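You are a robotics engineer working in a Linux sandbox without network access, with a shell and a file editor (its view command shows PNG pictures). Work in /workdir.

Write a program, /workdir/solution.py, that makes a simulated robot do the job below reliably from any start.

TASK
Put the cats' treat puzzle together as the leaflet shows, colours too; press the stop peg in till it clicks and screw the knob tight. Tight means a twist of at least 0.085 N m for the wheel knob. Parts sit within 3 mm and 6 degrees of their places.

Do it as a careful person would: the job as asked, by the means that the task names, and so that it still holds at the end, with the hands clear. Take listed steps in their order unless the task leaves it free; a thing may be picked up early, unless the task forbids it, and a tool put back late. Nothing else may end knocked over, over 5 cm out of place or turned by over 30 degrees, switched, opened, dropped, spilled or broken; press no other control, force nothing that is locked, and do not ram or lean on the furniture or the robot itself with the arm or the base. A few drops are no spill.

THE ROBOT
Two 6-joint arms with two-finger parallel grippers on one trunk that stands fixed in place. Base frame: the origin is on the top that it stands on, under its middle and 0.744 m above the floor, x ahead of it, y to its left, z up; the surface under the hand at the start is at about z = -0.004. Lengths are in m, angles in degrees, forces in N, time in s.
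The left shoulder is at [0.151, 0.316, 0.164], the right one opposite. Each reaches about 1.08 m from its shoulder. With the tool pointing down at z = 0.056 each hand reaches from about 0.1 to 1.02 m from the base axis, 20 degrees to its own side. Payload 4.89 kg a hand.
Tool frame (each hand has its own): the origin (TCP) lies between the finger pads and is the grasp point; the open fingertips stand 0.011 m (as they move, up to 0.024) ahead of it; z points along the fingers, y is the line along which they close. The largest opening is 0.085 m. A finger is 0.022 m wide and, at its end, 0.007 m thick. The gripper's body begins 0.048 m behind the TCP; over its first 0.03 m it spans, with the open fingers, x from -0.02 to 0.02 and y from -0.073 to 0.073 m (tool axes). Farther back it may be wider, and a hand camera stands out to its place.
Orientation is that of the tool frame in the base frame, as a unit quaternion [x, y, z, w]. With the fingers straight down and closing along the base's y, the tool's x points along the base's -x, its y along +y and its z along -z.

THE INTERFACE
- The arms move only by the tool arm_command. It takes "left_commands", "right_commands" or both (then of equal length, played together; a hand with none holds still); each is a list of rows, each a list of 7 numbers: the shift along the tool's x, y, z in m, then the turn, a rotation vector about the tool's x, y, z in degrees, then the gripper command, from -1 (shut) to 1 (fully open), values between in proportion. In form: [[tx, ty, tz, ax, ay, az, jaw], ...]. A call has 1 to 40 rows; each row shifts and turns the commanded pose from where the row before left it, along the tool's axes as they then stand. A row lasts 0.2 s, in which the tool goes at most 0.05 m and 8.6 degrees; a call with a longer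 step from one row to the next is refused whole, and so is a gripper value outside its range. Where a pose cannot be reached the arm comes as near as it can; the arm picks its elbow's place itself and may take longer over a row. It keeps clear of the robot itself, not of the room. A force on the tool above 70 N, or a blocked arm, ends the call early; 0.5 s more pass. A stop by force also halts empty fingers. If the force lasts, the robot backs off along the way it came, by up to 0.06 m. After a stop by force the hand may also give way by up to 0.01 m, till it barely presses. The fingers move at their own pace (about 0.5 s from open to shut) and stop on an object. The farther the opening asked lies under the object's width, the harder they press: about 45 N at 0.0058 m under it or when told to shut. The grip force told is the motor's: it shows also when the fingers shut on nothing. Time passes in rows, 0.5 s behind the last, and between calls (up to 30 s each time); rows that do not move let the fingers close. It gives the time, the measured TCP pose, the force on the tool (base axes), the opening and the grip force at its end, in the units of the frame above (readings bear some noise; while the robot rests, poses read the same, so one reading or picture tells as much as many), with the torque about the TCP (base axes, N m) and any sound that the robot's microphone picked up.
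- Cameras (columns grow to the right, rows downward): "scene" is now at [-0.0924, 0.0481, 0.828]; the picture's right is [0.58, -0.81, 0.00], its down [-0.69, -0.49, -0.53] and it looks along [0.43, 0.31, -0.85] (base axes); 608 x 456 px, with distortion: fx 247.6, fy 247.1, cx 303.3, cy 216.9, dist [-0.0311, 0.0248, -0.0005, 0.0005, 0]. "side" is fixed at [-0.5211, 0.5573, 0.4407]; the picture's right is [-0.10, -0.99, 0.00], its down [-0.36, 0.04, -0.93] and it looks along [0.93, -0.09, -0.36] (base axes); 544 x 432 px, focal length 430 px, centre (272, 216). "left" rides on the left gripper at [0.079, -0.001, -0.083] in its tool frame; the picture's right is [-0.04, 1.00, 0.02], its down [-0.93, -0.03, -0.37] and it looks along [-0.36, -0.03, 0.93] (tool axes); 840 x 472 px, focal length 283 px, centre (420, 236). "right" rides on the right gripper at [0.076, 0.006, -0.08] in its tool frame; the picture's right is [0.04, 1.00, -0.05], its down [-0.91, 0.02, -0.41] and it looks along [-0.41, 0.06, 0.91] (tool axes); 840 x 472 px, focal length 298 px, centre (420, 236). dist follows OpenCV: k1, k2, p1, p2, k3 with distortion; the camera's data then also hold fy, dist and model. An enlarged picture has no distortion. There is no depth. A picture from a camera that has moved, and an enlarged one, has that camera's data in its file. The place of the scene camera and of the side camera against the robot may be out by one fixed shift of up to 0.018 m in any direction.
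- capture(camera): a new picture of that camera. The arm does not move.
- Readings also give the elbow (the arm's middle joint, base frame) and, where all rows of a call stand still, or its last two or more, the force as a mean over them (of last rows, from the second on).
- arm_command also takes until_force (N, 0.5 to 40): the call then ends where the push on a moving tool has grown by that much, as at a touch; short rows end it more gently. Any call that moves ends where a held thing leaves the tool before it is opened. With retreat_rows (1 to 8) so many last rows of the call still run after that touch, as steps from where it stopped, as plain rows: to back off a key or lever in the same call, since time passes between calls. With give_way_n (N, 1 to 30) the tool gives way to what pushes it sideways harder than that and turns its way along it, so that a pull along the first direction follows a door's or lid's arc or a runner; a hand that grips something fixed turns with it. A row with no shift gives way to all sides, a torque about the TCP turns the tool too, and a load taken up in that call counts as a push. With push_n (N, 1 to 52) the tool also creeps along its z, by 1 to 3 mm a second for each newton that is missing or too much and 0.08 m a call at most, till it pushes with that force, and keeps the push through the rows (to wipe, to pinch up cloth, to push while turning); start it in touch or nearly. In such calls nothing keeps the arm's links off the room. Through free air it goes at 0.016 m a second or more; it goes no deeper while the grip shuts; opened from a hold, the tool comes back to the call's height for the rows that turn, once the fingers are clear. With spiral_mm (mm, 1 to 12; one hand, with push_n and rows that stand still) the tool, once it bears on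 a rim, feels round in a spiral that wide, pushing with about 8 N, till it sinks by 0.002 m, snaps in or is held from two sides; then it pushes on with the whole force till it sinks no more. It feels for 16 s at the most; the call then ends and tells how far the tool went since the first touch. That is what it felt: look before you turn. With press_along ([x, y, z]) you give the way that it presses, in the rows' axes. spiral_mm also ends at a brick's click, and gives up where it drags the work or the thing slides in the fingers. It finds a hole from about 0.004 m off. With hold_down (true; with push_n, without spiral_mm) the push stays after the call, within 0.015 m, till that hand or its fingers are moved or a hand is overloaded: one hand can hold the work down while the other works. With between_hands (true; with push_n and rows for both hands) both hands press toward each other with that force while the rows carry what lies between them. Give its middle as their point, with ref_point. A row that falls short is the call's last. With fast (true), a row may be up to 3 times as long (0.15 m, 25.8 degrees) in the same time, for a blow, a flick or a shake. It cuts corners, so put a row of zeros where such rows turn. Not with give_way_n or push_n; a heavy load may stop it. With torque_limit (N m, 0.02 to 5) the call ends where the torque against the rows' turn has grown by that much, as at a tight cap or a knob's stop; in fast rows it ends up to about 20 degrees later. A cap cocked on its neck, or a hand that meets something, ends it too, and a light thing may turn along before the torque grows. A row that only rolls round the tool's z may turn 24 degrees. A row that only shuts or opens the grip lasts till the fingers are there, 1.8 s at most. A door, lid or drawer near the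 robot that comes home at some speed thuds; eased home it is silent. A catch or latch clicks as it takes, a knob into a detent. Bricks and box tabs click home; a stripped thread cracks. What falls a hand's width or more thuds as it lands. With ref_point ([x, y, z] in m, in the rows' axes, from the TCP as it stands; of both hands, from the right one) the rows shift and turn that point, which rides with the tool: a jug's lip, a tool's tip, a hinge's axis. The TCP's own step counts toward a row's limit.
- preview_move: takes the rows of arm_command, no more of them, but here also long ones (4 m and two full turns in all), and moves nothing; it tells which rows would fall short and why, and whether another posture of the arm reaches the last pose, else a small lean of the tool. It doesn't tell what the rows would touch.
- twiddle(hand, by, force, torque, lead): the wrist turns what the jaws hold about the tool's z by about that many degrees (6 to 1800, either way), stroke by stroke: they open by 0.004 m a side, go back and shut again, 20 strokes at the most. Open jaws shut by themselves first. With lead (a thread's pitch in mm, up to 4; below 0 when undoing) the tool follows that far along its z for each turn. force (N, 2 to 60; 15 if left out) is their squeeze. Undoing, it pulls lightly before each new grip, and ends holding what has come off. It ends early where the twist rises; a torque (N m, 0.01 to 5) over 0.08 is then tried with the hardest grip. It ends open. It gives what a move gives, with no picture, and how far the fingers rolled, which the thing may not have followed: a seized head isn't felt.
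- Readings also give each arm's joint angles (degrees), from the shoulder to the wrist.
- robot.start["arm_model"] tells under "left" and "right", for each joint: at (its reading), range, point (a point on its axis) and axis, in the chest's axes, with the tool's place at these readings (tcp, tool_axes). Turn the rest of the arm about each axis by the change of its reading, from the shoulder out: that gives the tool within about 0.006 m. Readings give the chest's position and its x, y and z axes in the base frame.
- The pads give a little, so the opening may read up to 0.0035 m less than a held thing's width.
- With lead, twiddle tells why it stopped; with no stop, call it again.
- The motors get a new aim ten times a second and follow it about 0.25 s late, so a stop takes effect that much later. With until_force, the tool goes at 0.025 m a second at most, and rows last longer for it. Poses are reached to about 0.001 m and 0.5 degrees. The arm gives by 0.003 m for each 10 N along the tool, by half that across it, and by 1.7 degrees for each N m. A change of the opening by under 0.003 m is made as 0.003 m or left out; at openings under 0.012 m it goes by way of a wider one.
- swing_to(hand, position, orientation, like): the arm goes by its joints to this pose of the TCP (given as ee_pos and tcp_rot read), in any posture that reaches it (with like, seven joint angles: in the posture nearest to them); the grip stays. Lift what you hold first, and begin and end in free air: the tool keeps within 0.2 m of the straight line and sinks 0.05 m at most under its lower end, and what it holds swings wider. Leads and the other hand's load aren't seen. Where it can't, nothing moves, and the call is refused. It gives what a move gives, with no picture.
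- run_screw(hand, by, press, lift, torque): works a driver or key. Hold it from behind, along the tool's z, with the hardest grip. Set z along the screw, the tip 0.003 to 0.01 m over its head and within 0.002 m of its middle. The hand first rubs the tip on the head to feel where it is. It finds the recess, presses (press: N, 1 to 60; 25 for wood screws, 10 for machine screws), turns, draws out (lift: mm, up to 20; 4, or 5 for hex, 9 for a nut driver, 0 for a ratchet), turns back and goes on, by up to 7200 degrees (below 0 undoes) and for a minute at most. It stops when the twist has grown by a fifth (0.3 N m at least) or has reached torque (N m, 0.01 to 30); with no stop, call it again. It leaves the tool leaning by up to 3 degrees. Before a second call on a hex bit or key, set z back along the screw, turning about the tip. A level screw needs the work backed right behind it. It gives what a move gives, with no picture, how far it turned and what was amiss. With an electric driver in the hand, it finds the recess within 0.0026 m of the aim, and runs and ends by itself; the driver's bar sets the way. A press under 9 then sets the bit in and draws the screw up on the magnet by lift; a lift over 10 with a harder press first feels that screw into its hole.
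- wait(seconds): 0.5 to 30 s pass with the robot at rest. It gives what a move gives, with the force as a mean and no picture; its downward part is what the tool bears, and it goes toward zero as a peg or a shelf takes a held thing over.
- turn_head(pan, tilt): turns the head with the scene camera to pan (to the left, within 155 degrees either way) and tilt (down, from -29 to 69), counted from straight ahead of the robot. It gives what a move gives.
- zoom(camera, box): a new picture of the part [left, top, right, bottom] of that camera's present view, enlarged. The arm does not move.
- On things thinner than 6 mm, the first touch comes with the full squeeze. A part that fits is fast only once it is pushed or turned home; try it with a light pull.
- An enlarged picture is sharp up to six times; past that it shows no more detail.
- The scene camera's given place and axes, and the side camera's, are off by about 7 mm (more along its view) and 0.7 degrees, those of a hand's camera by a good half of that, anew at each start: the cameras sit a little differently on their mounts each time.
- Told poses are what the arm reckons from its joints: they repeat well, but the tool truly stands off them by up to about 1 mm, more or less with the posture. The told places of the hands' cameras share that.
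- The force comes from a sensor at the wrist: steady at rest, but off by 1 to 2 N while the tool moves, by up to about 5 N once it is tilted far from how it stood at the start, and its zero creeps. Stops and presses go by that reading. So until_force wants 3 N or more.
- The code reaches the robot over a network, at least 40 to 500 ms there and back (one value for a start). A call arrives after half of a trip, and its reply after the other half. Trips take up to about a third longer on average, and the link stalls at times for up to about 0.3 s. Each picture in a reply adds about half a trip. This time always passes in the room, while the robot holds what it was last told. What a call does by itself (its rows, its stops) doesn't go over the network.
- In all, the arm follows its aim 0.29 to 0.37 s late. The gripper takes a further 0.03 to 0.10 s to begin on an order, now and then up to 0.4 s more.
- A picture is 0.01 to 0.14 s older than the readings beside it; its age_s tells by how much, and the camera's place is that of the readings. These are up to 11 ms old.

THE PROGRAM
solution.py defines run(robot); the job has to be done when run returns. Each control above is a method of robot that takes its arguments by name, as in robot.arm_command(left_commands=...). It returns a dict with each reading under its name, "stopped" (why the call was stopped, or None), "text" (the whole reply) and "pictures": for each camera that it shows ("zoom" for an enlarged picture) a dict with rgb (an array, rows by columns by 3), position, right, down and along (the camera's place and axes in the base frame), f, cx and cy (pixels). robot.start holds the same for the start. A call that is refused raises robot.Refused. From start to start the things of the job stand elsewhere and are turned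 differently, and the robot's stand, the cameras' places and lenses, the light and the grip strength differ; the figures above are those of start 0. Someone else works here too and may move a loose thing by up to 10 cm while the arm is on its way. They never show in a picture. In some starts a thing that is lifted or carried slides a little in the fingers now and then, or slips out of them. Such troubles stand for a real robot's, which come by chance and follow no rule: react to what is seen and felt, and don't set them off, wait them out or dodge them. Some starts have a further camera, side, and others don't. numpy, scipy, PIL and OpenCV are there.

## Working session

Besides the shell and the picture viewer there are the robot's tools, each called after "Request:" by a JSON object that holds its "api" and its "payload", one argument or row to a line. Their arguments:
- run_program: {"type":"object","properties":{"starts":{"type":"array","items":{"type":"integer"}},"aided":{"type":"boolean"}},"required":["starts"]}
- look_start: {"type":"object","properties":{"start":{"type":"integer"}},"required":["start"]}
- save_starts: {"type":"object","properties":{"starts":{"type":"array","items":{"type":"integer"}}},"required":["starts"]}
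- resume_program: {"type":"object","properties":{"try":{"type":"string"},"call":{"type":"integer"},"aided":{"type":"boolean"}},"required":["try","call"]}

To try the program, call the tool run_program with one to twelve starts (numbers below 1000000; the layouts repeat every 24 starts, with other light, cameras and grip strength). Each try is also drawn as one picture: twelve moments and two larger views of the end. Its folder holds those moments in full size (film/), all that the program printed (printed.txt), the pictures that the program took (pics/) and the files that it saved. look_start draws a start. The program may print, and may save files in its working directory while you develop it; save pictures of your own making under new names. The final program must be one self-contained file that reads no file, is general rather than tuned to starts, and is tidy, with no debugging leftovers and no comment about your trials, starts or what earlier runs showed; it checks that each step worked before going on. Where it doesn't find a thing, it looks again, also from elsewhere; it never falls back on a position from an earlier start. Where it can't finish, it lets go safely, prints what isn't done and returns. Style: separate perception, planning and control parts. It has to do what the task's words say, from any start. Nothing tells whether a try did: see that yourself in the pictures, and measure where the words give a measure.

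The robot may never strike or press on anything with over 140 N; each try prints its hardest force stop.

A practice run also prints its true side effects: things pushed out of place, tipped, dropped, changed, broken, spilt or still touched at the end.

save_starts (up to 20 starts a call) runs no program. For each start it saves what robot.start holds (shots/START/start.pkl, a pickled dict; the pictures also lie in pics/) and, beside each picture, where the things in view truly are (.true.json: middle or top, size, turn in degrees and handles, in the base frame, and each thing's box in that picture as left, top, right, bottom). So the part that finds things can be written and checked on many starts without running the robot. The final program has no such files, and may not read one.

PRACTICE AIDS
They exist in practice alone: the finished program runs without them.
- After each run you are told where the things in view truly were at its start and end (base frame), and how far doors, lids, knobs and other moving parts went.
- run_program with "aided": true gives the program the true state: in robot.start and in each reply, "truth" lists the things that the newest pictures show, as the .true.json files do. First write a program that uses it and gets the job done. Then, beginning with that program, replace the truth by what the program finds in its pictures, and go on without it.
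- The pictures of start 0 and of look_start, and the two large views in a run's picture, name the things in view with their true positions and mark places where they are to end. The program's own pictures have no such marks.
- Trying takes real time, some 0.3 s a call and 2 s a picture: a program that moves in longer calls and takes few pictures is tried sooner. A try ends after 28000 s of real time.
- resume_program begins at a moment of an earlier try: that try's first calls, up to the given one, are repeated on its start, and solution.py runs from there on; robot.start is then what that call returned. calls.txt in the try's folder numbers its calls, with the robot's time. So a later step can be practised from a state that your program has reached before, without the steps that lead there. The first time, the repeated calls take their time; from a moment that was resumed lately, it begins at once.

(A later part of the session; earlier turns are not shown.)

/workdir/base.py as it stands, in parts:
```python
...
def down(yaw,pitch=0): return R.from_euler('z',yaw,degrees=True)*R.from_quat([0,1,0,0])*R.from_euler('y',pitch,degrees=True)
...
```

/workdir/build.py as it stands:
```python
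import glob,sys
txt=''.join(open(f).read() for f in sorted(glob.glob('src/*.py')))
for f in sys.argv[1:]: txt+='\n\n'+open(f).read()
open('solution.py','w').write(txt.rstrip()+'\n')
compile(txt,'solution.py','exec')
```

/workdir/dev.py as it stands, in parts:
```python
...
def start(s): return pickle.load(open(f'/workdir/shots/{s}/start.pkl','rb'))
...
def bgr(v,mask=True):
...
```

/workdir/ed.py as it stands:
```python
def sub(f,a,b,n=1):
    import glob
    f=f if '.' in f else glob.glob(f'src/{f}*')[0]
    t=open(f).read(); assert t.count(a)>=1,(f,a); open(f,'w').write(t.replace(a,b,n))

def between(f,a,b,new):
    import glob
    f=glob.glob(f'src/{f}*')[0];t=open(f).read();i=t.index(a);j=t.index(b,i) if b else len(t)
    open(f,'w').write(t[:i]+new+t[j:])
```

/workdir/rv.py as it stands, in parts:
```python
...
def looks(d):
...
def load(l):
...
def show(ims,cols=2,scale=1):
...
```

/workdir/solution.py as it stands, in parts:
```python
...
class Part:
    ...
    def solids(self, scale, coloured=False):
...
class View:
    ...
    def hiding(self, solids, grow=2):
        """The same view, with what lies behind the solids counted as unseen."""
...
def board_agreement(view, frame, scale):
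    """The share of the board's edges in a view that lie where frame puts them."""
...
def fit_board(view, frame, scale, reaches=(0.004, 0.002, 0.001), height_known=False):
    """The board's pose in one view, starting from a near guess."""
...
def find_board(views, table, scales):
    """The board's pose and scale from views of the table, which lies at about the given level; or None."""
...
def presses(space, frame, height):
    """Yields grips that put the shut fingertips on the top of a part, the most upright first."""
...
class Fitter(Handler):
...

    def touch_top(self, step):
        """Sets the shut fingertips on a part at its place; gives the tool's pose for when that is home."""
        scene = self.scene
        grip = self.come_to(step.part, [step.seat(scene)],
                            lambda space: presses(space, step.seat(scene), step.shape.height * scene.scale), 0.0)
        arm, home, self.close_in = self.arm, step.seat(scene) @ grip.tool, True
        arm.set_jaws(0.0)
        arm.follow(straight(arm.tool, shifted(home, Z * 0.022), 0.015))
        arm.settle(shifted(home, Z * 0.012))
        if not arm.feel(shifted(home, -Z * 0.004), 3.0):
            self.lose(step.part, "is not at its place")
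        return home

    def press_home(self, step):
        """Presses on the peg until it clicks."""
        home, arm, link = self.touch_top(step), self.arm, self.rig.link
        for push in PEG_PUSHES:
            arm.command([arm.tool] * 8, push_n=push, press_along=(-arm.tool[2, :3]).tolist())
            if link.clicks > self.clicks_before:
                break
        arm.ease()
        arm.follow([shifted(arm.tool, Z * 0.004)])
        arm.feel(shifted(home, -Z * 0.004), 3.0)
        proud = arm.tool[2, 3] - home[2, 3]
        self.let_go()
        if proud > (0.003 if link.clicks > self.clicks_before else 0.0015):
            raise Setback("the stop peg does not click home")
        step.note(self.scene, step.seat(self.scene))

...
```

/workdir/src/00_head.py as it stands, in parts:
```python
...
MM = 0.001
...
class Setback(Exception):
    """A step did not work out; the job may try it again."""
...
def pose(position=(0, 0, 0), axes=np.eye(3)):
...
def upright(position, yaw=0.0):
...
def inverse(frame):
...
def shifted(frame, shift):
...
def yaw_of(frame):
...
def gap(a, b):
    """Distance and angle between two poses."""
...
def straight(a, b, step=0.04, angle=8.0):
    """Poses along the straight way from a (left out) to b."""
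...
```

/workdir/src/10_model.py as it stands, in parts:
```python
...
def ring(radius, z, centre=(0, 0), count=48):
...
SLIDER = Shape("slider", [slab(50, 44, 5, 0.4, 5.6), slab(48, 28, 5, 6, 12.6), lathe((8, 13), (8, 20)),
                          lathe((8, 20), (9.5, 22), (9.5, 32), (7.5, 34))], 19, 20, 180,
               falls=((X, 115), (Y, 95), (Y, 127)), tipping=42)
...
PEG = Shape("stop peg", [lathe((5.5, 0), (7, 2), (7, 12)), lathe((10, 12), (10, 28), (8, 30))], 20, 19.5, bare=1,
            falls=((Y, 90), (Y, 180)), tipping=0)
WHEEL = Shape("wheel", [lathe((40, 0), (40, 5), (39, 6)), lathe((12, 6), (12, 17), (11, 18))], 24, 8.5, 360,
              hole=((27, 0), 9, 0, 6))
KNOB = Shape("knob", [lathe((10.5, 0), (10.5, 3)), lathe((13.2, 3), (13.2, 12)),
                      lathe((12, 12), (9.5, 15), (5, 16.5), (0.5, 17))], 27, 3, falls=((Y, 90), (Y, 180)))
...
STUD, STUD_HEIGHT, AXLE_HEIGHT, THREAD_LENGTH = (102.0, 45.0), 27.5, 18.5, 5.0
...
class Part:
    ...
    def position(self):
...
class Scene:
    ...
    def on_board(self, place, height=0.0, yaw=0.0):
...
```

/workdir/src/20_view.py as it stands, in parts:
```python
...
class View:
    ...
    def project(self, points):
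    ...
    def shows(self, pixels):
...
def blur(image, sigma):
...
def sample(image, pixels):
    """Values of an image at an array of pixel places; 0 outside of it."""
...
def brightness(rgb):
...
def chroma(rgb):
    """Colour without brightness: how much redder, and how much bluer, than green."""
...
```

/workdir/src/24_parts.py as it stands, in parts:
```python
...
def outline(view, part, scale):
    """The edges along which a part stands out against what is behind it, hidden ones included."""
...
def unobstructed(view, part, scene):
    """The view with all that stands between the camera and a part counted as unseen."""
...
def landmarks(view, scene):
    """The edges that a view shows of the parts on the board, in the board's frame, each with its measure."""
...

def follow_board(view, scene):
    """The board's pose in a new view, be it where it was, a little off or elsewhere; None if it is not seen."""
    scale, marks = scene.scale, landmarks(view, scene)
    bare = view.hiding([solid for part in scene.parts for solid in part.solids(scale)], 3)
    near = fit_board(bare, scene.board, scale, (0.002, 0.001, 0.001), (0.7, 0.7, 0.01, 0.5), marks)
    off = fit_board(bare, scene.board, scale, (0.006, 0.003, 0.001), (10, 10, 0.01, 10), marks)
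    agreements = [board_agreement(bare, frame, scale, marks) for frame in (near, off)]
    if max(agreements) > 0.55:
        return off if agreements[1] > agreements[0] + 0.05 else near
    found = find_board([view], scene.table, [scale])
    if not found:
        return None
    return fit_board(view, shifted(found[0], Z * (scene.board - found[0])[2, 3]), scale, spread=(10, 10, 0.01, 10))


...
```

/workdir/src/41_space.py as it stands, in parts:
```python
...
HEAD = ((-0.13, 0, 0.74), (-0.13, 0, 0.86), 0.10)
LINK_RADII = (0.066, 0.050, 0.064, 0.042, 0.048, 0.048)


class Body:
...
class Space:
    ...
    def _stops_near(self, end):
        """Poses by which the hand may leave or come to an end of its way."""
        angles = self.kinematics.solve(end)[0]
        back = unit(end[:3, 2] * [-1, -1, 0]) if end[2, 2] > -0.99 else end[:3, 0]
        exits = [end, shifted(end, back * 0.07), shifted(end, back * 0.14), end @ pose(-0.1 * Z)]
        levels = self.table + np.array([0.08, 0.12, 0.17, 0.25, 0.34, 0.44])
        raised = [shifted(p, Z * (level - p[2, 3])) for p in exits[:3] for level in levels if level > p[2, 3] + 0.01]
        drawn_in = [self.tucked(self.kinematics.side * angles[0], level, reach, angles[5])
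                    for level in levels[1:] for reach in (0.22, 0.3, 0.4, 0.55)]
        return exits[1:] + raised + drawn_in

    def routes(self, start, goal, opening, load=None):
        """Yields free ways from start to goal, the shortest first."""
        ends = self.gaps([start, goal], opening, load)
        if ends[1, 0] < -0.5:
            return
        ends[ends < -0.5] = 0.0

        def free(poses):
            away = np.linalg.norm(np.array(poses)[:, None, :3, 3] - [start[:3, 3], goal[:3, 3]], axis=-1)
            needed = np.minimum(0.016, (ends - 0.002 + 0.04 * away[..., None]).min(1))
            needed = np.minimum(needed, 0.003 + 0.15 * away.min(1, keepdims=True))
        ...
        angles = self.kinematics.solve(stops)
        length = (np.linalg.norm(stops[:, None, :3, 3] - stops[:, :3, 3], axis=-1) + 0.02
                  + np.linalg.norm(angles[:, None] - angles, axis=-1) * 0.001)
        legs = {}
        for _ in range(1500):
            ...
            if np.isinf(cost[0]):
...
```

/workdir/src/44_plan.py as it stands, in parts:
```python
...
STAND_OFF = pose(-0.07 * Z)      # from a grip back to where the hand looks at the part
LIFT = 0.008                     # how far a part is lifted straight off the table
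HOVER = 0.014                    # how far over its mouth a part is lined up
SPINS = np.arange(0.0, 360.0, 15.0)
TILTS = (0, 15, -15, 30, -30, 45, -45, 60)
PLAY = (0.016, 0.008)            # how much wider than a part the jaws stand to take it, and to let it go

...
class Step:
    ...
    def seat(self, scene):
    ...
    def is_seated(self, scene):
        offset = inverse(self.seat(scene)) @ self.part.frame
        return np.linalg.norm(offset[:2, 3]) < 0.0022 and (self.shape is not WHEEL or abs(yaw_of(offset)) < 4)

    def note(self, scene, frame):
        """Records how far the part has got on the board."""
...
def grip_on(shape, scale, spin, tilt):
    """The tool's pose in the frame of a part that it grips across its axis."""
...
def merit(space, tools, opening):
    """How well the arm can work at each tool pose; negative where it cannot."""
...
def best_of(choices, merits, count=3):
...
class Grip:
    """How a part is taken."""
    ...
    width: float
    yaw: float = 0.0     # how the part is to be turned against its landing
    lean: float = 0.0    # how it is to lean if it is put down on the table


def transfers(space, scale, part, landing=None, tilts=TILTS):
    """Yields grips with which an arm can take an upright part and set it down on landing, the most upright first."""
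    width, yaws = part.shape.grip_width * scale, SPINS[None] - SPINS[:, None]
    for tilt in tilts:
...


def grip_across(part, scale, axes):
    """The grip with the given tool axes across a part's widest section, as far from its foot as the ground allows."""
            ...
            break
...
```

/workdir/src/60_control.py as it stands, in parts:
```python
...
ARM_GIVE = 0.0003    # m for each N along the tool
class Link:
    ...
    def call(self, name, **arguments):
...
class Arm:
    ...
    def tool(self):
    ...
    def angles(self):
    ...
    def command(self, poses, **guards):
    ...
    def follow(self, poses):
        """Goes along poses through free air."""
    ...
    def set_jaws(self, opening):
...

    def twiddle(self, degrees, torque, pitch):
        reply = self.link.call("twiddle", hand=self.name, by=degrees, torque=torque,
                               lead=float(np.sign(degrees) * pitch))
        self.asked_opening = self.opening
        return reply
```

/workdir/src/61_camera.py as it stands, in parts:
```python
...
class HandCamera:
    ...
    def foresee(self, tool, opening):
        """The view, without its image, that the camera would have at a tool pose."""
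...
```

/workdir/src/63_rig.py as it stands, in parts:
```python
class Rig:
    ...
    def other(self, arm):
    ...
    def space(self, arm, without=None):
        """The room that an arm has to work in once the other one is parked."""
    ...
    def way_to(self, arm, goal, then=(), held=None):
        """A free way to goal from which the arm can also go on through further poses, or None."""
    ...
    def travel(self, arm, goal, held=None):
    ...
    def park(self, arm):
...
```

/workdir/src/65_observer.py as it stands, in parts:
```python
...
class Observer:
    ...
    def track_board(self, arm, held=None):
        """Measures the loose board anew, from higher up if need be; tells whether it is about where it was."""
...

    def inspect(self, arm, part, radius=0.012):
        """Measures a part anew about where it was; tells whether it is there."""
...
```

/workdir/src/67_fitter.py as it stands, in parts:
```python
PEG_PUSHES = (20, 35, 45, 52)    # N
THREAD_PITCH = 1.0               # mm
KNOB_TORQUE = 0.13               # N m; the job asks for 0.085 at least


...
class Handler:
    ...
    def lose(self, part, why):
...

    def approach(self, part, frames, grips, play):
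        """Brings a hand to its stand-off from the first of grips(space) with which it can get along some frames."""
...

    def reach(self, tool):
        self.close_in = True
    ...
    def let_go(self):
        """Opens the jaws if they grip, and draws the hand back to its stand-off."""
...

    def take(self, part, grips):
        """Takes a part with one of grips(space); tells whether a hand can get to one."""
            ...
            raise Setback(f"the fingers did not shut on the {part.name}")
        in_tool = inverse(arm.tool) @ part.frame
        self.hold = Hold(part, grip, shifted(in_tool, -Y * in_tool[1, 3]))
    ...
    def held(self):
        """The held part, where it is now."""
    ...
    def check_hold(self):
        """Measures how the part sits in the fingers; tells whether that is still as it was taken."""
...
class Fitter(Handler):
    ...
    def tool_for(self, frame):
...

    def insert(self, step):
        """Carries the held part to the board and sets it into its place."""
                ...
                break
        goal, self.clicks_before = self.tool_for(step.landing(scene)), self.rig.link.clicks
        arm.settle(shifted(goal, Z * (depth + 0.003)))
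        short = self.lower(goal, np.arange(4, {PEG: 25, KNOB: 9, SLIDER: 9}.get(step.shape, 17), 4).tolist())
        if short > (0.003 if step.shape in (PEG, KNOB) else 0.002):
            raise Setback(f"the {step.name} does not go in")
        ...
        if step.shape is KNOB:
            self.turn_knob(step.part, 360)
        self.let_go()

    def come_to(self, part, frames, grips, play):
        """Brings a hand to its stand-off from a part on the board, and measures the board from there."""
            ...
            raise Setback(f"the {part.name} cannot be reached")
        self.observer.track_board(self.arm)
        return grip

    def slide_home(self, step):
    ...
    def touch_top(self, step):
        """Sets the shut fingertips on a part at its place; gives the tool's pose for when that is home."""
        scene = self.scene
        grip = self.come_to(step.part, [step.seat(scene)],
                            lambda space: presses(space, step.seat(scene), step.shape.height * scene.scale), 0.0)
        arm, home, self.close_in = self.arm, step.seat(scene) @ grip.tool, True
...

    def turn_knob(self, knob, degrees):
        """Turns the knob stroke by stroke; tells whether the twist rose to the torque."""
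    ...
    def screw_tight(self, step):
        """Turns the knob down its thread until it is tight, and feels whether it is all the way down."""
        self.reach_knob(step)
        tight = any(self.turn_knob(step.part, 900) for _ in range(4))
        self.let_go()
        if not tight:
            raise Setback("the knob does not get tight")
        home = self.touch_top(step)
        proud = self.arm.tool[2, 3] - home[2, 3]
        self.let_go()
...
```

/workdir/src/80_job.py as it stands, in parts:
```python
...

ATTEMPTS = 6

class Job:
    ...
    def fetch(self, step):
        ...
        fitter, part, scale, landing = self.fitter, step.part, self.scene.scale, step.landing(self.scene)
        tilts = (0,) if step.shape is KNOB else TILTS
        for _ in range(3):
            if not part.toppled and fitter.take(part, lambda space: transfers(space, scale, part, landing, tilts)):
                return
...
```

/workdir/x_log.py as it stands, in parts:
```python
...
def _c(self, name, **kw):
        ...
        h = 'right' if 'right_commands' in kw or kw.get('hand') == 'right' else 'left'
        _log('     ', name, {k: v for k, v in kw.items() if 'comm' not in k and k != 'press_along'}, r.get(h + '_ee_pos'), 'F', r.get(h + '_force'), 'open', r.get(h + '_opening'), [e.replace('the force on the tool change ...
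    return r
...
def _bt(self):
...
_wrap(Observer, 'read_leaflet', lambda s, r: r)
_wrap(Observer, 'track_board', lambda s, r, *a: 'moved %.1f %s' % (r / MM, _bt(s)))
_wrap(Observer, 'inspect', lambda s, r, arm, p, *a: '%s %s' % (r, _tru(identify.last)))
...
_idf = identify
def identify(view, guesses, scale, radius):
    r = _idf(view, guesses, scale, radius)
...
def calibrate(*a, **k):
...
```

```bash
cd /workdir && ls -t runs | head -8; for d in $(ls -t runs | head -5); do echo == $d; cat runs/$d/printed.txt | cut -c1-250 | head -16; done
```

```text
023_start18
022_start4
021_start4
020_start16
019_start3
019_start13
019_start7
019_start11
== 023_start18
== 022_start4
tw 616.0 the twist at the wrist rose to the torque asked fo tq -0.04 F [-0.3, 0.3, -0.5] grip 0.1 yaw 136.3 [-127.0, -179.0] []
shut 616.0  tq -0.04 F [-0.1, 0.0, 0.1] grip 38.0 yaw 136.3 [-127.0, -179.0] []
turn None  tq 0.02 F [-0.6, -0.1, -0.1] grip 37.9 yaw 133.4 [-127.0, 178.0] []
turn None  tq 0.03 F [0.4, -0.3, -0.2] grip 37.9 yaw 130.3 [-127.0, 175.0] []
turn None  tq 0.03 F [0.1, -0.3, 0.5] grip 38.1 yaw 127.4 [-127.0, 172.0] []
turn None  tq 0.05 F [-0.3, 0.1, -0.4] grip 38.1 yaw 124.3 [-127.0, 169.0] []
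turn None  tq 0.17 F [0.3, -0.1, -0.4] grip 38.1 yaw 121.8 [-127.0, 167.0] []
turn None  tq 0.54 F [-1.4, 0.6, -0.4] grip 38.9 yaw 119.3 [-129.0, 164.0] []
== 021_start4
0 593.4 None  tq [-0.01, -0.04, -0.04] grip 0.0 open 0.0378 yaw 174.3 [('board', -127.0), ('wheel', -127.0), (' knob', 98.0)] []
tw 643.8 642.0 the twist at the wrist rose to the torque asked for tq [-0.15, -0.08, -0.03] grip 0.1 open 0.0378 yaw 125.2 [('board', -135.0), ('wheel', -135.0), (' knob', 172.0)] []
shut 646.1 642.0  tq [-0.17, -0.06, -0.02] grip 38.4 open 0.025 yaw 125.2 [('board', -135.0), ('wheel', -135.0), (' knob', 171.0)] []
turn 650.6 None stopped in row 15 (left hand): the torque grew by the amount asked; th tq [0.06, 0.05, 0.09] grip 37.9 open 0.025 yaw 112.7 [('board', -135.0), ('wheel', -135.0), (' knob', 159.0)] []
wait 651.8 None  tq [0.07, 0.02, 0.08] grip 38.7 open 0.025 yaw 112.8 [('board', -135.0), ('wheel', -135.0), (' knob', 159.0)] []
turn 653.1 None stopped in row 3 (left hand): the torque grew by the amount asked; the tq [0.08, -0.01, 0.14] grip 38.6 open 0.025 yaw 112.6 [('board', -135.0), ('wheel', -135.0), (' knob', 159.0)] []
wait 654.3 None  tq [0.1, 0.03, 0.11] grip 37.6 open 0.025 yaw 112.6 [('board', -135.0), ('wheel', -135.0), (' knob', 159.0)] []
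turn 655.6 None stopped in row 3 (left hand): the torque grew by the amount asked; the tq [0.07, -0.02, 0.02] grip 38.0 open 0.025 yaw 112.3 [('board', -135.0), ('wheel', -136.0), (' knob', 159.0)] []
wait 656.9 None  tq [0.04, -0.02, -0.01] grip 38.4 open 0.025 yaw 112.3 [('board', -135.0), ('wheel', -136.0), (' knob', 159.0)] []
turn 658.1 None stopped in row 3 (left hand): the torque grew by the amount asked; the tq [0.01, -0.02, -0.02] grip 38.3 open 0.025 yaw 111.8 [('board', -136.0), ('wheel', -136.0), (' knob', 158.0)] []
wait 659.4 None  tq [0.01, 0.01, -0.04] grip 38.0 open 0.025 yaw 111.9 [('board', -136.0), ('wheel', -136.0), (' knob', 158.0)] []
== 020_start16
== 019_start3
yellow slider: the yellow slider is not where it was
The puzzle is together.
```

```bash
cd /workdir && python3 - <<'E'
from ed import *
# --- control
sub('60','''    def twiddle(self, degrees, torque, pitch):
        reply = self.link.call("twiddle", hand=self.name, by=degrees, torque=torque,
                               lead=float(np.sign(degrees) * pitch))
        self.asked_opening = self.opening
        return reply
''','''    def twiddle(self, degrees, squeeze, pitch):
        """Rolls a thing along its thread until the twist is as much as the squeeze bears; gives the angle rolled."""
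        reply = self.link.call("twiddle", hand=self.name, by=degrees, force=squeeze, torque=0.008 * squeeze,
                               lead=float(np.sign(degrees) * pitch))
        self.asked_opening = self.opening
        return np.sign(degrees) * abs(reply["fingers rolled"])

    def twist(self, degrees, torque):
        """Rolls the tool slowly until it meets a torque; tells whether it met one."""
        poses = [self.tool @ upright(0 * Z, angle) for angle in np.linspace(0, degrees, 41)[1:]]
        return "torque grew" in (self.command(poses, torque_limit=torque)["stopped"] or "")
''')
# --- planning
sub('41','''        levels = self.table + np.array([0.08, 0.12, 0.17, 0.25, 0.34, 0.44])''','''        levels = self.table + np.array([0.08, 0.125, 0.17, 0.25, 0.34, 0.44])''')
sub('41','''        length = (np.linalg.norm(stops[:, None, :3, 3] - stops[:, :3, 3], axis=-1) + 0.02
                  + np.linalg.norm(angles[:, None] - angles, axis=-1) * 0.001)
''','''        apart, low = stops[:, None, :3, 3] - stops[:, :3, 3], stops[:, 2, 3] < self.table + CRUISING_HEIGHT
        length = (np.linalg.norm(apart, axis=-1) + 0.02 + np.linalg.norm(angles[:, None] - angles, axis=-1) * 0.001
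                  + 3 * (low[:, None] | low) * np.maximum(np.linalg.norm(apart[..., :2], axis=-1) - 0.03, 0))
''')
sub('41','''LINK_RADII = (0.066, 0.050, 0.064, 0.042, 0.048, 0.048)
''','''LINK_RADII = (0.066, 0.050, 0.064, 0.042, 0.048, 0.048)
CRUISING_HEIGHT = 0.12    # from here up, the hand passes over any part, wherever that has got to
''')
sub('41','''"""Yields free ways from start to goal, the shortest first."""''','''"""Yields free ways from start to goal, short and high ones first."""''')
sub('44','''        offset = inverse(self.seat(scene)) @ self.part.frame
        return np.linalg.norm(offset[:2, 3]) < 0.0022 and (self.shape is not WHEEL or abs(yaw_of(offset)) < 4)
''','''        offset = inverse(self.seat(scene)) @ self.part.frame
        distance = abs(offset[0, 3]) if self.part.in_track else np.linalg.norm(offset[:2, 3])
        return distance < 0.0022 and (self.shape is not WHEEL or abs(yaw_of(offset)) < 4)
''')
sub('44','''    yaw: float = 0.0     # how the part is to be turned against its landing
    lean: float = 0.0    # how it is to lean if it is put down on the table
''','''    yaw: float = 0.0     # how the part is to be turned against its landing
    lean: float = 0.0    # how it is to lean if it is put down on the table

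    def at(self, landing):
        """The tool's pose when the part is on its landing."""
        return landing @ upright(0 * Z, self.yaw) @ self.tool
''')
between('44','def transfers(','def grip_across(','''def with_strokes(merits):
    """For each of the spins, the least merit that the hand meets as it turns the knob from there."""
    return np.min([np.roll(merits, k) for k in range(int(KNOB_STROKE / SPINS[1]) + 1)], axis=0)


def transfers(space, scale, part, landing=None):
    """Yields grips with which an arm can take an upright part and set it down on landing, the most upright first."""
    width, yaws = part.shape.grip_width * scale, SPINS[None] - SPINS[:, None]
    screwed = part.shape is KNOB and landing is not None
    for tilt in (0,) if screwed else TILTS:
        grips = np.array([grip_on(part.shape, scale, spin, tilt) for spin in SPINS])
        merits = merit(space, part.frame @ grips, width + PLAY[0])[:, None]
        if landing is not None and merits.max() > 0:
            ends = merit(space, landing @ grips, width + PLAY[1])
            askew = yaws % (part.shape.period or SPINS[1]) != 0
            merits = merits + (with_strokes(ends) if screwed else ends) - 100 * askew
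        for k in best_of(range(len(SPINS)), merits.max(1)):
            end = merits[k].argmax()
            merits[:, end] -= 1
            yield Grip(grips[k], width, yaws[k, end])


def twists(space, scale, frame):
    """Yields grips from which an arm can turn the knob on its stud."""
    width, grips = KNOB.grip_width * scale, np.array([grip_on(KNOB, scale, spin, 0) for spin in SPINS])
    for grip in best_of(grips, with_strokes(merit(space, frame @ grips, width + PLAY[1])), 6):
        yield Grip(grip, width)


''')
sub('44','''PLAY = (0.016, 0.008) ''','''KNOB_STROKE = 120                # degrees through which the hand swings as it turns the knob
PLAY = (0.016, 0.008) ''')
# --- observer
sub('65','''    def inspect(self, arm, part, radius=0.012):''','''    def could_see(self, arm, part):
        """Whether most of a part would show from where a hand is."""
        view = unobstructed(self.rig.cameras[arm].foresee(arm.tool, arm.opening), part, self.scene)
        return view.shows(outline(view, part, self.scene.scale).pixels).mean() > 0.55

    def inspect(self, arm, part, radius=0.012):''')
# --- fitter
sub('67','''KNOB_TORQUE = 0.13               # N m; the job asks for 0.085 at least
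''','''KNOB_SQUEEZES = (5, 5, 5, 9, 9)  # N; light, so that the board does not turn along once the knob is down
KNOB_TORQUE = 0.2                # N m; the 0.085 that the job asks for, and what the sensor may be off by
''')
between('67','    def approach(','    def reach(self','''    def way_in(self, arm, tools, choosy):
        """A way to the stand-off from the first of some tool poses, from which the arm gets to them all; or None."""
        if choosy and any(np.less(gap(tools[0], other), (0.01, 12)).all() for other in self.shunned):
            return None
        return self.rig.way_to(arm, tools[0] @ STAND_OFF, [tool @ pose(Z * 0.004 * choosy) for tool in tools])

    def approach(self, part, frames, grips, play, landing=None):
        """Brings a hand to its stand-off from the first of grips(space) that gets along some frames and to landing."""
        rig = self.rig
        for arm, choosy in itertools.product((rig.left, rig.right), (True, False)):
            for grip in grips(rig.space(arm, part)):
                rig.park(rig.other(arm))
                self.arm = arm
                if not (rig.cameras[arm].calibrated or self.observer.calibrate(arm)):
                    raise Setback(f"the {arm.name} camera could not be calibrated")
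                arm.asked_opening = grip.width + play
                ends = [] if landing is None else [grip.at(landing), shifted(grip.at(landing), -Z * 0.004)]
                if ends and not self.way_in(arm, ends, choosy):
                    continue
                way = self.way_in(arm, [frame @ grip.tool for frame in frames], choosy)
                if way:
                    self.aims.append(frames[0] @ grip.tool)
                    arm.follow(way)
                    return grip
        return None

''')
between('67','    def take(','        in_tool = inverse(arm.tool) @ part.frame','''    def take(self, part, grips, landing=None):
        """Takes a part with one of grips(space); tells whether a hand can get to one."""
        planned = part.frame
        grip = self.approach(part, [planned], grips, PLAY[0], landing)
        if grip is None:
            return False
        arm = self.arm
        for radius, move in ((0.012, self.reach), (0.004, arm.settle)):
            if not self.observer.inspect(arm, part, radius) and self.observer.could_see(arm, part):
                self.lose(part, "is not where it was")
            if np.greater(gap(part.frame, planned), (0.005, 6)).any():
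                raise Setback(f"the {part.name} has moved")
            move(part.frame @ grip.tool)
        arm.set_jaws(0.0 if part.shape is PEG else grip.width - 0.008)
        if abs(arm.opening - grip.width + 0.001) > 0.0035:
            arm.set_jaws(grip.width + PLAY[0])
            self.lose(part, "is not between the fingers")
''')
between('67','    def insert(','        goal, self.clicks_before','''    def line_up(self, step):
        """Brings the held part to just over its mouth, measuring both it and the board on the way down."""
        arm, scene = self.arm, self.scene
        self.aims.append(self.tool_for(step.landing(scene)))
        for _ in range(3):
            for height in (LINE_UP_HEIGHT, step.mouth + HOVER):
                landing = step.landing(scene)
                goal = shifted(self.tool_for(landing), Z * (height * scene.scale + (scene.board - landing)[2, 3]))
                self.rig.travel(arm, goal, self.held())
                if not self.check_hold():
                    raise Setback(f"the {step.name} slid in the fingers")
                if not self.observer.track_board(arm, self.held()):
                    break
            else:
                return
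        raise Setback("the board does not stay put")

    def insert(self, step):
        """Carries the held part to the board and sets it into its place."""
        arm, scene = self.arm, self.scene
        self.line_up(step)
        depth = (scene.on_board(step.place, step.mouth) - step.landing(scene))[2, 3]
''')
sub('44','''HOVER = 0.014                    # how far over its mouth a part is lined up
''','''LINE_UP_HEIGHT, HOVER = 60, 14   # mm over the board, and then over its mouth, at which a part is lined up
''')
sub('67','''        if short > (0.003 if step.shape in (PEG, KNOB) else 0.002):''','''        if short > {SLIDER: 0.005, PEG: 0.003, KNOB: 0.003}.get(step.shape, 0.002):''')
sub('67','''            self.turn_knob(step.part, 360)
''','''            self.turn_knob(step.part, 360, KNOB_SQUEEZES[0])
''')
sub('67','''        self.observer.track_board(self.arm)
        return grip
''','''        if not self.observer.track_board(self.arm):
            raise Setback("the board has moved")
        return grip
''')
between('67','    def turn_knob(','        home = self.touch_top(step)\n        proud','''    def turn_knob(self, knob, degrees, squeeze):
        """Turns the knob stroke by stroke, as far as it goes with a squeeze."""
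        sunk = self.arm.twiddle(degrees, squeeze, THREAD_PITCH) / 360 * THREAD_PITCH * MM
        lowest = self.scene.on_board(STUD, AXLE_HEIGHT)[2, 3]
        knob.frame = shifted(knob.frame, -Z * min(sunk, knob.position[2] - lowest))

    def tighten(self, knob, squeeze):
        """Runs the knob on down, then twists it slowly with a hard grip; tells whether it is tight."""
        arm, axes, width = self.arm, self.arm.tool[:3, :3], KNOB.grip_width * self.scene.scale
        self.turn_knob(knob, 900, squeeze)
        arm.set_jaws(width - 0.008)
        tight = arm.twist(24, KNOB_TORQUE)
        arm.set_jaws(width + PLAY[1])
        if not tight:
            arm.follow(straight(arm.tool, pose(arm.tool[:3, 3], axes)))
        return tight

    def reach_knob(self, knob):
        grip = self.come_to(knob, [knob.frame], lambda space: twists(space, self.scene.scale, knob.frame), PLAY[1])
        if not self.observer.inspect(self.arm, knob, 0.004):
            self.lose(knob, "is not on its stud")
        self.reach(knob.frame @ grip.tool)

    def screw_tight(self, step):
        """Turns the knob down its thread until it is tight, and feels whether it is all the way down."""
        self.reach_knob(step.part)
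        tight = any(self.tighten(step.part, squeeze) for squeeze in KNOB_SQUEEZES)
        self.let_go()
        if not tight:
            raise Setback("the knob does not get tight")
''')
sub('67','''            self.reach_knob(step)
            self.turn_knob(step.part, -540)
''','''            self.reach_knob(step.part)
            self.turn_knob(step.part, -540, 60)
''')
sub('67','''        grip = self.come_to(step.part, [step.seat(scene)],
''','''        grip = self.come_to(step.part, [step.seat(scene), shifted(step.seat(scene), -Z * max(PEG_PUSHES) * ARM_GIVE)],
''')
sub('80','''        tilts = (0,) if step.shape is KNOB else TILTS
''','')
sub('80','''lambda space: transfers(space, scale, part, landing, tilts)):''','''lambda space: transfers(space, scale, part, landing), landing):''')
sub('80','ATTEMPTS = 6','ATTEMPTS = 8')
sub('x_log.py',"'moved %.1f %s' % (r / MM, _bt(s))","'%s %s' % (r, _bt(s))")
sub('x_log.py',"'F', r.get(h + '_force'), 'open'","'F', r.get(h + '_force'), 'tq %.2f' % r[h + '_ft_torque'][2] if 'torque' in str(kw.keys()) else '', 'open'")
E
python3 build.py x_log.py; python3 lint.py; python3 - <<'E'
import pickle
s=pickle.load(open('/workdir/shots/0/start.pkl','rb'))
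print(s['arm_model']['left']['range'])
E
cat t_track.py
```

```text
unused: ['run']
long: [656]
[[-170.0, 170.0], [-95.0, 112.0], [0.0, 0.0], [2.0, 164.0], [-66.0, 273.0], [-170.0, 170.0], [-175.0, 175.0]]
from rv import *
import time
R=[]
for d in sorted(glob.glob('runs/019_*')):
    for l in looks(d):
        if l['by'][-1]!='track_board': continue
        b=[t for t in l['truth'] if t['name']=='puzzle board']
        if not b: continue
        v,sc=load(l);t0=time.time();f=follow_board(v,sc);t0=time.time()-t0
        pe=np.linalg.norm(sc.board[:2,3]-b[0]['centre'][:2])/MM
        e=99 if f is None else np.linalg.norm(f[:2,3]-b[0]['centre'][:2])/MM
        bare=v.hiding([solid for part in sc.parts for solid in part.solids(sc.scale)], 3)
        a=0 if f is None else board_agreement(bare,f,sc.scale,landmarks(v,sc))
        R.append((e,a,t0,pe))
        if e>1.8 or a<0.62 or pe>3: print(d[9:],l['n'],l['by'][-2],'prior %.1f err %.1f agr %.2f'%(pe,e,a))
print(len(R),np.percentile(R,[5,50,95],axis=0))
```

```bash
cd /workdir && python3 - <<'E'
from ed import *
between('24','def follow_board(','def identify(','''def refit_board(view, scene, guess):
    """The pose of the board, with all that is on it, if a view shows it at or near a guess; else None."""
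    motion = guess @ inverse(scene.board)
    scene = replace(scene, board=guess, parts=[replace(part, frame=motion @ part.frame) if part.fitted else part
                                               for part in scene.parts])
    scale, marks = scene.scale, landmarks(view, scene)
    bare = view.hiding([solid for part in scene.parts for solid in part.solids(scale)], 3)
    near = fit_board(bare, guess, scale, (0.002, 0.001, 0.001), (0.7, 0.7, 0.01, 0.5), marks)
    off = fit_board(bare, guess, scale, (0.006, 0.003, 0.001), (10, 10, 0.01, 10), marks)
    agreements = [board_agreement(bare, frame, scale, marks) for frame in (near, off)]
    if max(agreements) < 0.55:
        return None
    return off if agreements[1] > agreements[0] + 0.05 else near


def follow_board(view, scene):
    """The board's pose in a new view, be it where it was or elsewhere; None if it is not seen."""
    board = refit_board(view, scene, scene.board)
    if board is None and (found := find_board([view], scene.table, [scene.scale])):
        board = refit_board(view, scene, shifted(found[0], Z * (scene.board - found[0])[2, 3]))
    return board


''')
between('67','    def touch_top(','        arm, home, self.close_in','''    def touch_top(self, step, push=0.0):
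        """Sets the shut fingertips on a part, so that they could push on it; gives the tool's pose once it is home."""
        scene, seat = self.scene, step.seat(self.scene)
        grip = self.come_to(step.part, [seat, shifted(seat, -Z * push * ARM_GIVE)],
                            lambda space: presses(space, seat, step.shape.height * scene.scale), 0.0)
''')
sub('67','self.touch_top(step), self.arm, self.rig.link','self.touch_top(step, max(PEG_PUSHES)), self.arm, self.rig.link')
E
python3 build.py x_log.py; python3 lint.py; sed -n 656p solution.py; timeout 550 python3 t_track.py
```

```text
unused: ['run']
long: [656]
    best = min((minimize(unlike, guess, method="Nelder-Mead", options={"initial_simplex": guess + simplex, "maxfev": 120})
start10 464 come_to prior 40.8 err 0.8 agr 0.55
start11 85 insert prior 0.5 err 0.7 agr 0.62
start13 348 insert prior 6.4 err 0.2 agr 0.73
start13 352 insert prior 14.7 err 99.0 agr 0.00
start13 384 insert prior 13.2 err 99.0 agr 0.00
start13 414 insert prior 9.8 err 0.2 agr 0.62
start13 443 insert prior 7.3 err 0.1 agr 0.63
start13 551 come_to prior 6.0 err 0.6 agr 0.75
start3 289 insert prior 0.4 err 0.4 agr 0.58
start3 430 come_to prior 19.3 err 0.3 agr 0.54
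start4 382 come_to prior 34.2 err 0.2 agr 0.48
start7 451 insert prior 1.0 err 0.8 agr 0.62
start7 469 come_to prior 25.1 err 0.6 agr 0.56
393 [[0.175 0.691 0.069 0.176]
 [0.531 0.832 0.143 0.54 ]
 [1.026 0.965 0.343 1.192]]
```

```bash
cd /workdir && python3 - <<'E'
from ed import *
sub('23','''    best = min((minimize(unlike, guess, method="Nelder-Mead", options={"initial_simplex": guess + simplex, "maxfev": 120})''','''    best = min((minimize(unlike, guess, method="Nelder-Mead", options=dict(initial_simplex=guess + simplex, maxfev=120))''')
E
cat src/23_leaflet.py; python3 - <<'E'
from rv import *
ims=[]
for d in sorted(glob.glob('runs/01[5-9]_*')):
    if not os.path.exists(d+'/looks.pkl'): continue
    L=[l for l in looks(d) if l['by'][-1]=='carry_aside']
    if L: print(d,[l['n'] for l in L])
E
```

```text
# ======================================================================================
# Perception: the leaflet and the table
# ======================================================================================

LEAFLET_PAPER = np.float32([[4 - " .:*#".index(mark) for mark in row] for row in LEAFLET_PRINT])


def leaflet_face(frame):
    return frame @ pose(axes=turn(X, LEAFLET_LEAN))


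def leaflet_solid(scene):
    top = turn(X, LEAFLET_LEAN)[:, 1] * LEAFLET_HEIGHT
    corners = [corner + side * X / 2 for corner in (0 * Y, Y * LEAFLET_DEPTH, top) for side in (-1, 1)]
    return apply(scene.leaflet, np.array(corners) * scene.leaflet_width)


def correlation(a, b):
    a, b = a - a.mean(), b - b.mean()
    return (a * b).sum() / np.sqrt((a * a).sum() * (b * b).sum() + 1e-9)


def leaflet_guesses(views, middle):
    """Rows of x, y, yaw and width for likely places of the leaflet about a point on the table."""
    pace, widths, yaws = 0.014, (27, 29, 31, 33, 35), np.arange(0.0, 360.0, 5.0)
    ticks = np.arange(-60, 61) * pace
    strips = (ticks[10:-10, None, None, None] * Y + ticks[:, None] * X
              + (np.arange(-1, 25)[:, None, None] + 0.5) * pace * turn(X, LEAFLET_LEAN)[:, 1])
    prints = [np.tanh((blur_within(whiteness(view.image), view.clear, 2.5)
                       - blur_within(whiteness(view.image), view.clear, 12)) / 0.2) * view.clear for view in views]
    stencils = []
    for width in widths:
        paper = np.pad(cv2.resize(LEAFLET_PAPER[::-1], (width, round(width * 0.72))), ((1, 0), (1, 1)))
        stencils.append((paper - blur(paper, 2.0)) / paper.size)
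    scores = np.zeros((len(yaws), len(widths), len(strips), len(ticks)), np.float32)
    for k, yaw in enumerate(yaws):
        frame = upright(middle, yaw)
        facing = (apply(inverse(frame), views[0].position) - strips[:, 0, 0]) @ turn(X, LEAFLET_LEAN)[:, 2] > 0.15
        points = apply(frame, strips[facing])
        seen = np.clip(sum(sample(image, view.project(points)) for view, image in zip(views, prints)), -1, 1)
        for n, stencil in enumerate(stencils):
            match = cv2.filter2D(seen.reshape(-1, len(ticks)), -1, stencil, anchor=(stencil.shape[1] // 2, 0))
            scores[k, n, facing] = match[::seen.shape[1]]
    return [np.r_[apply(upright(middle, yaws[k]), (ticks[x], ticks[10 + y], 0))[:2], yaws[k], widths[n] * pace]
            for k, n, y, x in peaks_of(scores, 5, 5)]


def find_leaflet(views, middle):
    """The leaflet's pose and width from views that look down about a point on the table, or None."""
    rows, columns = np.indices(LEAFLET_PAPER.shape).reshape(2, -1)
    spots = np.c_[columns - 15.5, len(LEAFLET_PAPER) - 0.5 - rows, 0 * rows] / 32
    images = [blur_within(whiteness(view.image), view.clear, 2.0) for view in views]

    def unlike(values):
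        points = apply(leaflet_face(upright([*values[:2], middle[2]], values[2])), spots * values[3])
        total = count = 0
        for view, image in zip(views, images):
            pixels = view.project(points)
            shown = view.shows(pixels)
            if shown.sum() > 50:
                total += shown.sum() * correlation(sample(image, pixels)[shown], LEAFLET_PAPER.ravel()[shown])
                count += shown.sum()
        return -total / max(count, len(spots) / 2)
    simplex = np.vstack([np.zeros(4), np.diag([0.008, 0.008, 3.0, 0.015])])
    best = min((minimize(unlike, guess, method="Nelder-Mead", options=dict(initial_simplex=guess + simplex, maxfev=120))
                for guess in leaflet_guesses(views, middle)), key=lambda result: result.fun)
    find_leaflet.score = -best.fun  # DEV
    return (upright([*best.x[:2], middle[2]], best.x[2]), best.x[3]) if best.fun < -0.55 else None


def leaflet_plan(scene):
    """The pose and scale of the board as it is drawn from above on the leaflet."""
    width = scene.leaflet_width
    return leaflet_face(scene.leaflet) @ pose(np.multiply(PLAN_MIDDLE, width)), PLAN_LENGTH * width / BOARD_SIZE[0]


def read_colours(view, scene):
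    """The colours of the sliders and those of the domes, in the order of their places; or None."""
    frame, scale = leaflet_plan(scene)
    plan = view.as_plan(frame, 240 * scale, 2 * scale)
    edges = projected(plan, frame, scale, BOARD_TOP)
    shifts = np.array(list(itertools.product(range(-20, 21), repeat=2)))
    fits = -(sample(plan.slopes("print", lambda rgb: -whiteness(rgb), 2.0), edges.pixels + shifts[:, None])
             * edges.normals).sum((1, 2)) / len(BOARD_TOP)

    def colour_at(place):
        pixels = plan.project(apply(frame, np.vstack([ring(r, 0, place) for r in (4, 8, 11)]) * scale))
        pixels = pixels + shifts[fits.argmax()]
        return hue_of(sample(plan.image, pixels)) if plan.shows(pixels).all() else None
    sliders, domes = [colour_at(stop) for stop in SLIDER_STOPS], [colour_at(well) for well in WELLS]
    legible = (fits.max() > 0.4 and set(sliders) == set(domes) == {"red", "yellow", "blue"}
               and colour_at((STUD[0] - 27, STUD[1])) == "green")
    return (sliders, domes) if legible else None


def find_table_edges(views, scene):
    """The sides of the dark table top that the views show, as (point, inward normal)."""
    level, pace = pose([*scene.board[:2, 3], scene.table]), 0.005
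    solids = [leaflet_solid(scene), apply(scene.board, BOARD_SLAB * scene.scale)]
    plans = [view.hiding(solids, 8).as_plan(level, 0.9, pace) for view in views]
    slopes = sum(plan.slopes("brightness", brightness, 1.7) for plan in plans)
    slopes = slopes / np.maximum(sum(plan.clear for plan in plans), 1)[..., None]
    rows, columns = np.nonzero(np.linalg.norm(slopes, axis=-1) > 0.55)
    places = (np.c_[columns, rows] - plans[0].centre) * [1, -1]
    standing = (np.vstack([solids[0][:2], solids[1]]) - level[:3, 3])[:, :2] / pace
    lengths, distances = np.zeros(360), np.zeros(360)
    for angle in range(360):
        outward = turn(Z, angle)[:2, 0]
        rising = (unit(slopes[rows, columns]) * [1, -1]) @ outward > 0.93
        rising &= places @ outward > (standing @ outward).max() + 8
        votes = np.convolve(np.histogram(places[rising] @ outward, np.arange(20, 181))[0], np.ones(5) / 5, "same")
        lengths[angle], distances[angle] = votes.max() * pace, (20.5 + votes.argmax()) * pace
    first = lengths.reshape(4, 90).sum(0).argmax()
    return [(level[:3, 3] + turn(Z, angle)[:, 0] * distances[angle], -turn(Z, angle)[:, 0])
            for angle in range(first, 360, 90) if lengths[angle] > 0.12]


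runs/018_start9 [225, 367, 371, 375, 379, 383, 387]
runs/019_start0 [368]
runs/019_start10 [409, 413, 417, 421, 425, 429]
runs/019_start11 [93, 97, 101, 105, 126, 420, 424, 428, 432, 436, 440]
runs/019_start13 [151, 155, 159, 163, 167, 171, 362, 396, 424, 513]
runs/019_start14 [354, 358, 362, 366, 370, 374]
runs/019_start16 [198, 229, 260, 292]
runs/019_start3 [393]
runs/019_start7 [393, 397, 401, 405, 409, 413]
```

```bash
cd /workdir && python3 - <<'E'
from rv import *
ims=[]
for d in sorted(glob.glob('runs/01[89]_*')):
    if not os.path.exists(d+'/looks.pkl'): continue
    L=[l for l in looks(d) if l['by'][-1]=='carry_aside']
    for k,l in enumerate(L):
        v,sc=load(l)
        p=min(sc.parts,key=lambda p:np.linalg.norm(p.position-l['tool'][:3,3]))
        place=np.r_[p.position[:2],sc.table]
        v=v.hiding([s for part in sc.parts for s in part.solids(sc.scale)],3)
        pixels = v.project(place + np.vstack([ring(radius, 0) for radius in np.arange(0.004, 0.05, 0.004)]))
        colours = sample(blur(v.image, 1.5), pixels)[v.shows(pixels)]
        print(d[5:],l['n'],p.name,'share %.2f'%(len(colours)/len(pixels)),'chroma %.2f'%np.percentile(np.abs(chroma(colours)), 99),'bright %.2f'%np.ptp(np.percentile(brightness(colours), (2, 98))))
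        if k in(0,3):
            im=bgr(v)
            for q,s in zip(pixels,v.shows(pixels)):
                if s: cv2.circle(im,tuple(int(a) for a in q),1,(0,255,0),-1)
            ims.append(im)
show(ims[:12],3,0.6)
E
```

```text
018_start9 225 steel cup share 0.64 chroma 0.13 bright 0.31
018_start9 367 green wheel share 0.23 chroma 0.13 bright 0.25
018_start9 371 green wheel share 0.23 chroma 0.12 bright 0.13
018_start9 375 green wheel share 0.23 chroma 0.12 bright 0.21
018_start9 379 green wheel share 0.23 chroma 0.14 bright 0.33
018_start9 383 green wheel share 0.22 chroma 0.12 bright 0.15
018_start9 387 green wheel share 0.23 chroma 0.13 bright 0.18
019_start0 368 black knob share 0.58 chroma 0.11 bright 0.16
019_start10 409 black knob share 0.27 chroma 0.11 bright 0.15
019_start10 413 black knob share 0.27 chroma 0.11 bright 0.22
019_start10 417 black knob share 0.27 chroma 0.11 bright 0.18
019_start10 421 black knob share 0.25 chroma 0.10 bright 0.78
019_start10 425 black knob share 0.27 chroma 0.09 bright 0.29
019_start10 429 black knob share 0.27 chroma 0.11 bright 0.27
019_start11 93 blue slider share 0.25 chroma 0.10 bright 0.25
019_start11 97 blue slider share 0.25 chroma 0.10 bright 0.14
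019_start11 101 blue slider share 0.26 chroma 0.09 bright 0.17
019_start11 105 blue slider share 0.26 chroma 0.10 bright 0.14
019_start11 126 blue slider share 1.00 chroma 0.12 bright 0.17
019_start11 420 black knob share 0.33 chroma 0.09 bright 0.19
019_start11 424 black knob share 0.33 chroma 0.09 bright 0.18
019_start11 428 black knob share 0.34 chroma 0.09 bright 0.20
019_start11 432 black knob share 0.33 chroma 0.09 bright 0.15
019_start11 436 black knob share 0.32 chroma 0.09 bright 0.23
019_start11 440 black knob share 0.33 chroma 0.09 bright 0.18
019_start13 151 yellow slider share 0.34 chroma 0.06 bright 0.24
019_start13 155 yellow slider share 0.34 chroma 0.06 bright 0.22
019_start13 159 yellow slider share 0.34 chroma 0.06 bright 0.14
019_start13 163 yellow slider share 0.34 chroma 0.05 bright 0.15
019_start13 167 yellow slider share 0.34 chroma 0.06 bright 0.17
019_start13 171 yellow slider share 0.34 chroma 0.06 bright 0.15
019_start13 362 red dome share 0.85 chroma 0.04 bright 0.16
019_start13 396 red dome share 0.60 chroma 0.04 bright 0.17
019_start13 424 red dome share 0.61 chroma 0.04 bright 0.16
019_start13 513 black knob share 0.61 chroma 0.06 bright 0.18
019_start14 354 black knob share 0.38 chroma 0.10 bright 0.11
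019_start14 358 black knob share 0.38 chroma 0.11 bright 0.15
019_start14 362 black knob share 0.38 chroma 0.10 bright 0.13
019_start14 366 black knob share 0.38 chroma 0.11 bright 0.19
019_start14 370 black knob share 0.38 chroma 0.10 bright 0.12
019_start14 374 black knob share 0.38 chroma 0.10 bright 0.20
019_start16 198 black stop peg share 0.90 chroma 0.10 bright 0.18
019_start16 229 black stop peg share 0.90 chroma 0.10 bright 0.17
019_start16 260 black stop peg share 0.89 chroma 0.10 bright 0.18
019_start16 292 black stop peg share 0.90 chroma 0.10 bright 0.19
019_start3 393 black knob share 0.55 chroma 0.08 bright 0.13
019_start7 393 green wheel share 0.20 chroma 0.07 bright 0.20
019_start7 397 green wheel share 0.20 chroma 0.07 bright 0.16
019_start7 401 green wheel share 0.20 chroma 0.06 bright 0.17
019_start7 405 green wheel share 0.20 chroma 0.12 bright 0.83
019_start7 409 green wheel share 0.20 chroma 0.06 bright 0.24
019_start7 413 green wheel share 0.20 chroma 0.07 bright 0.42
```

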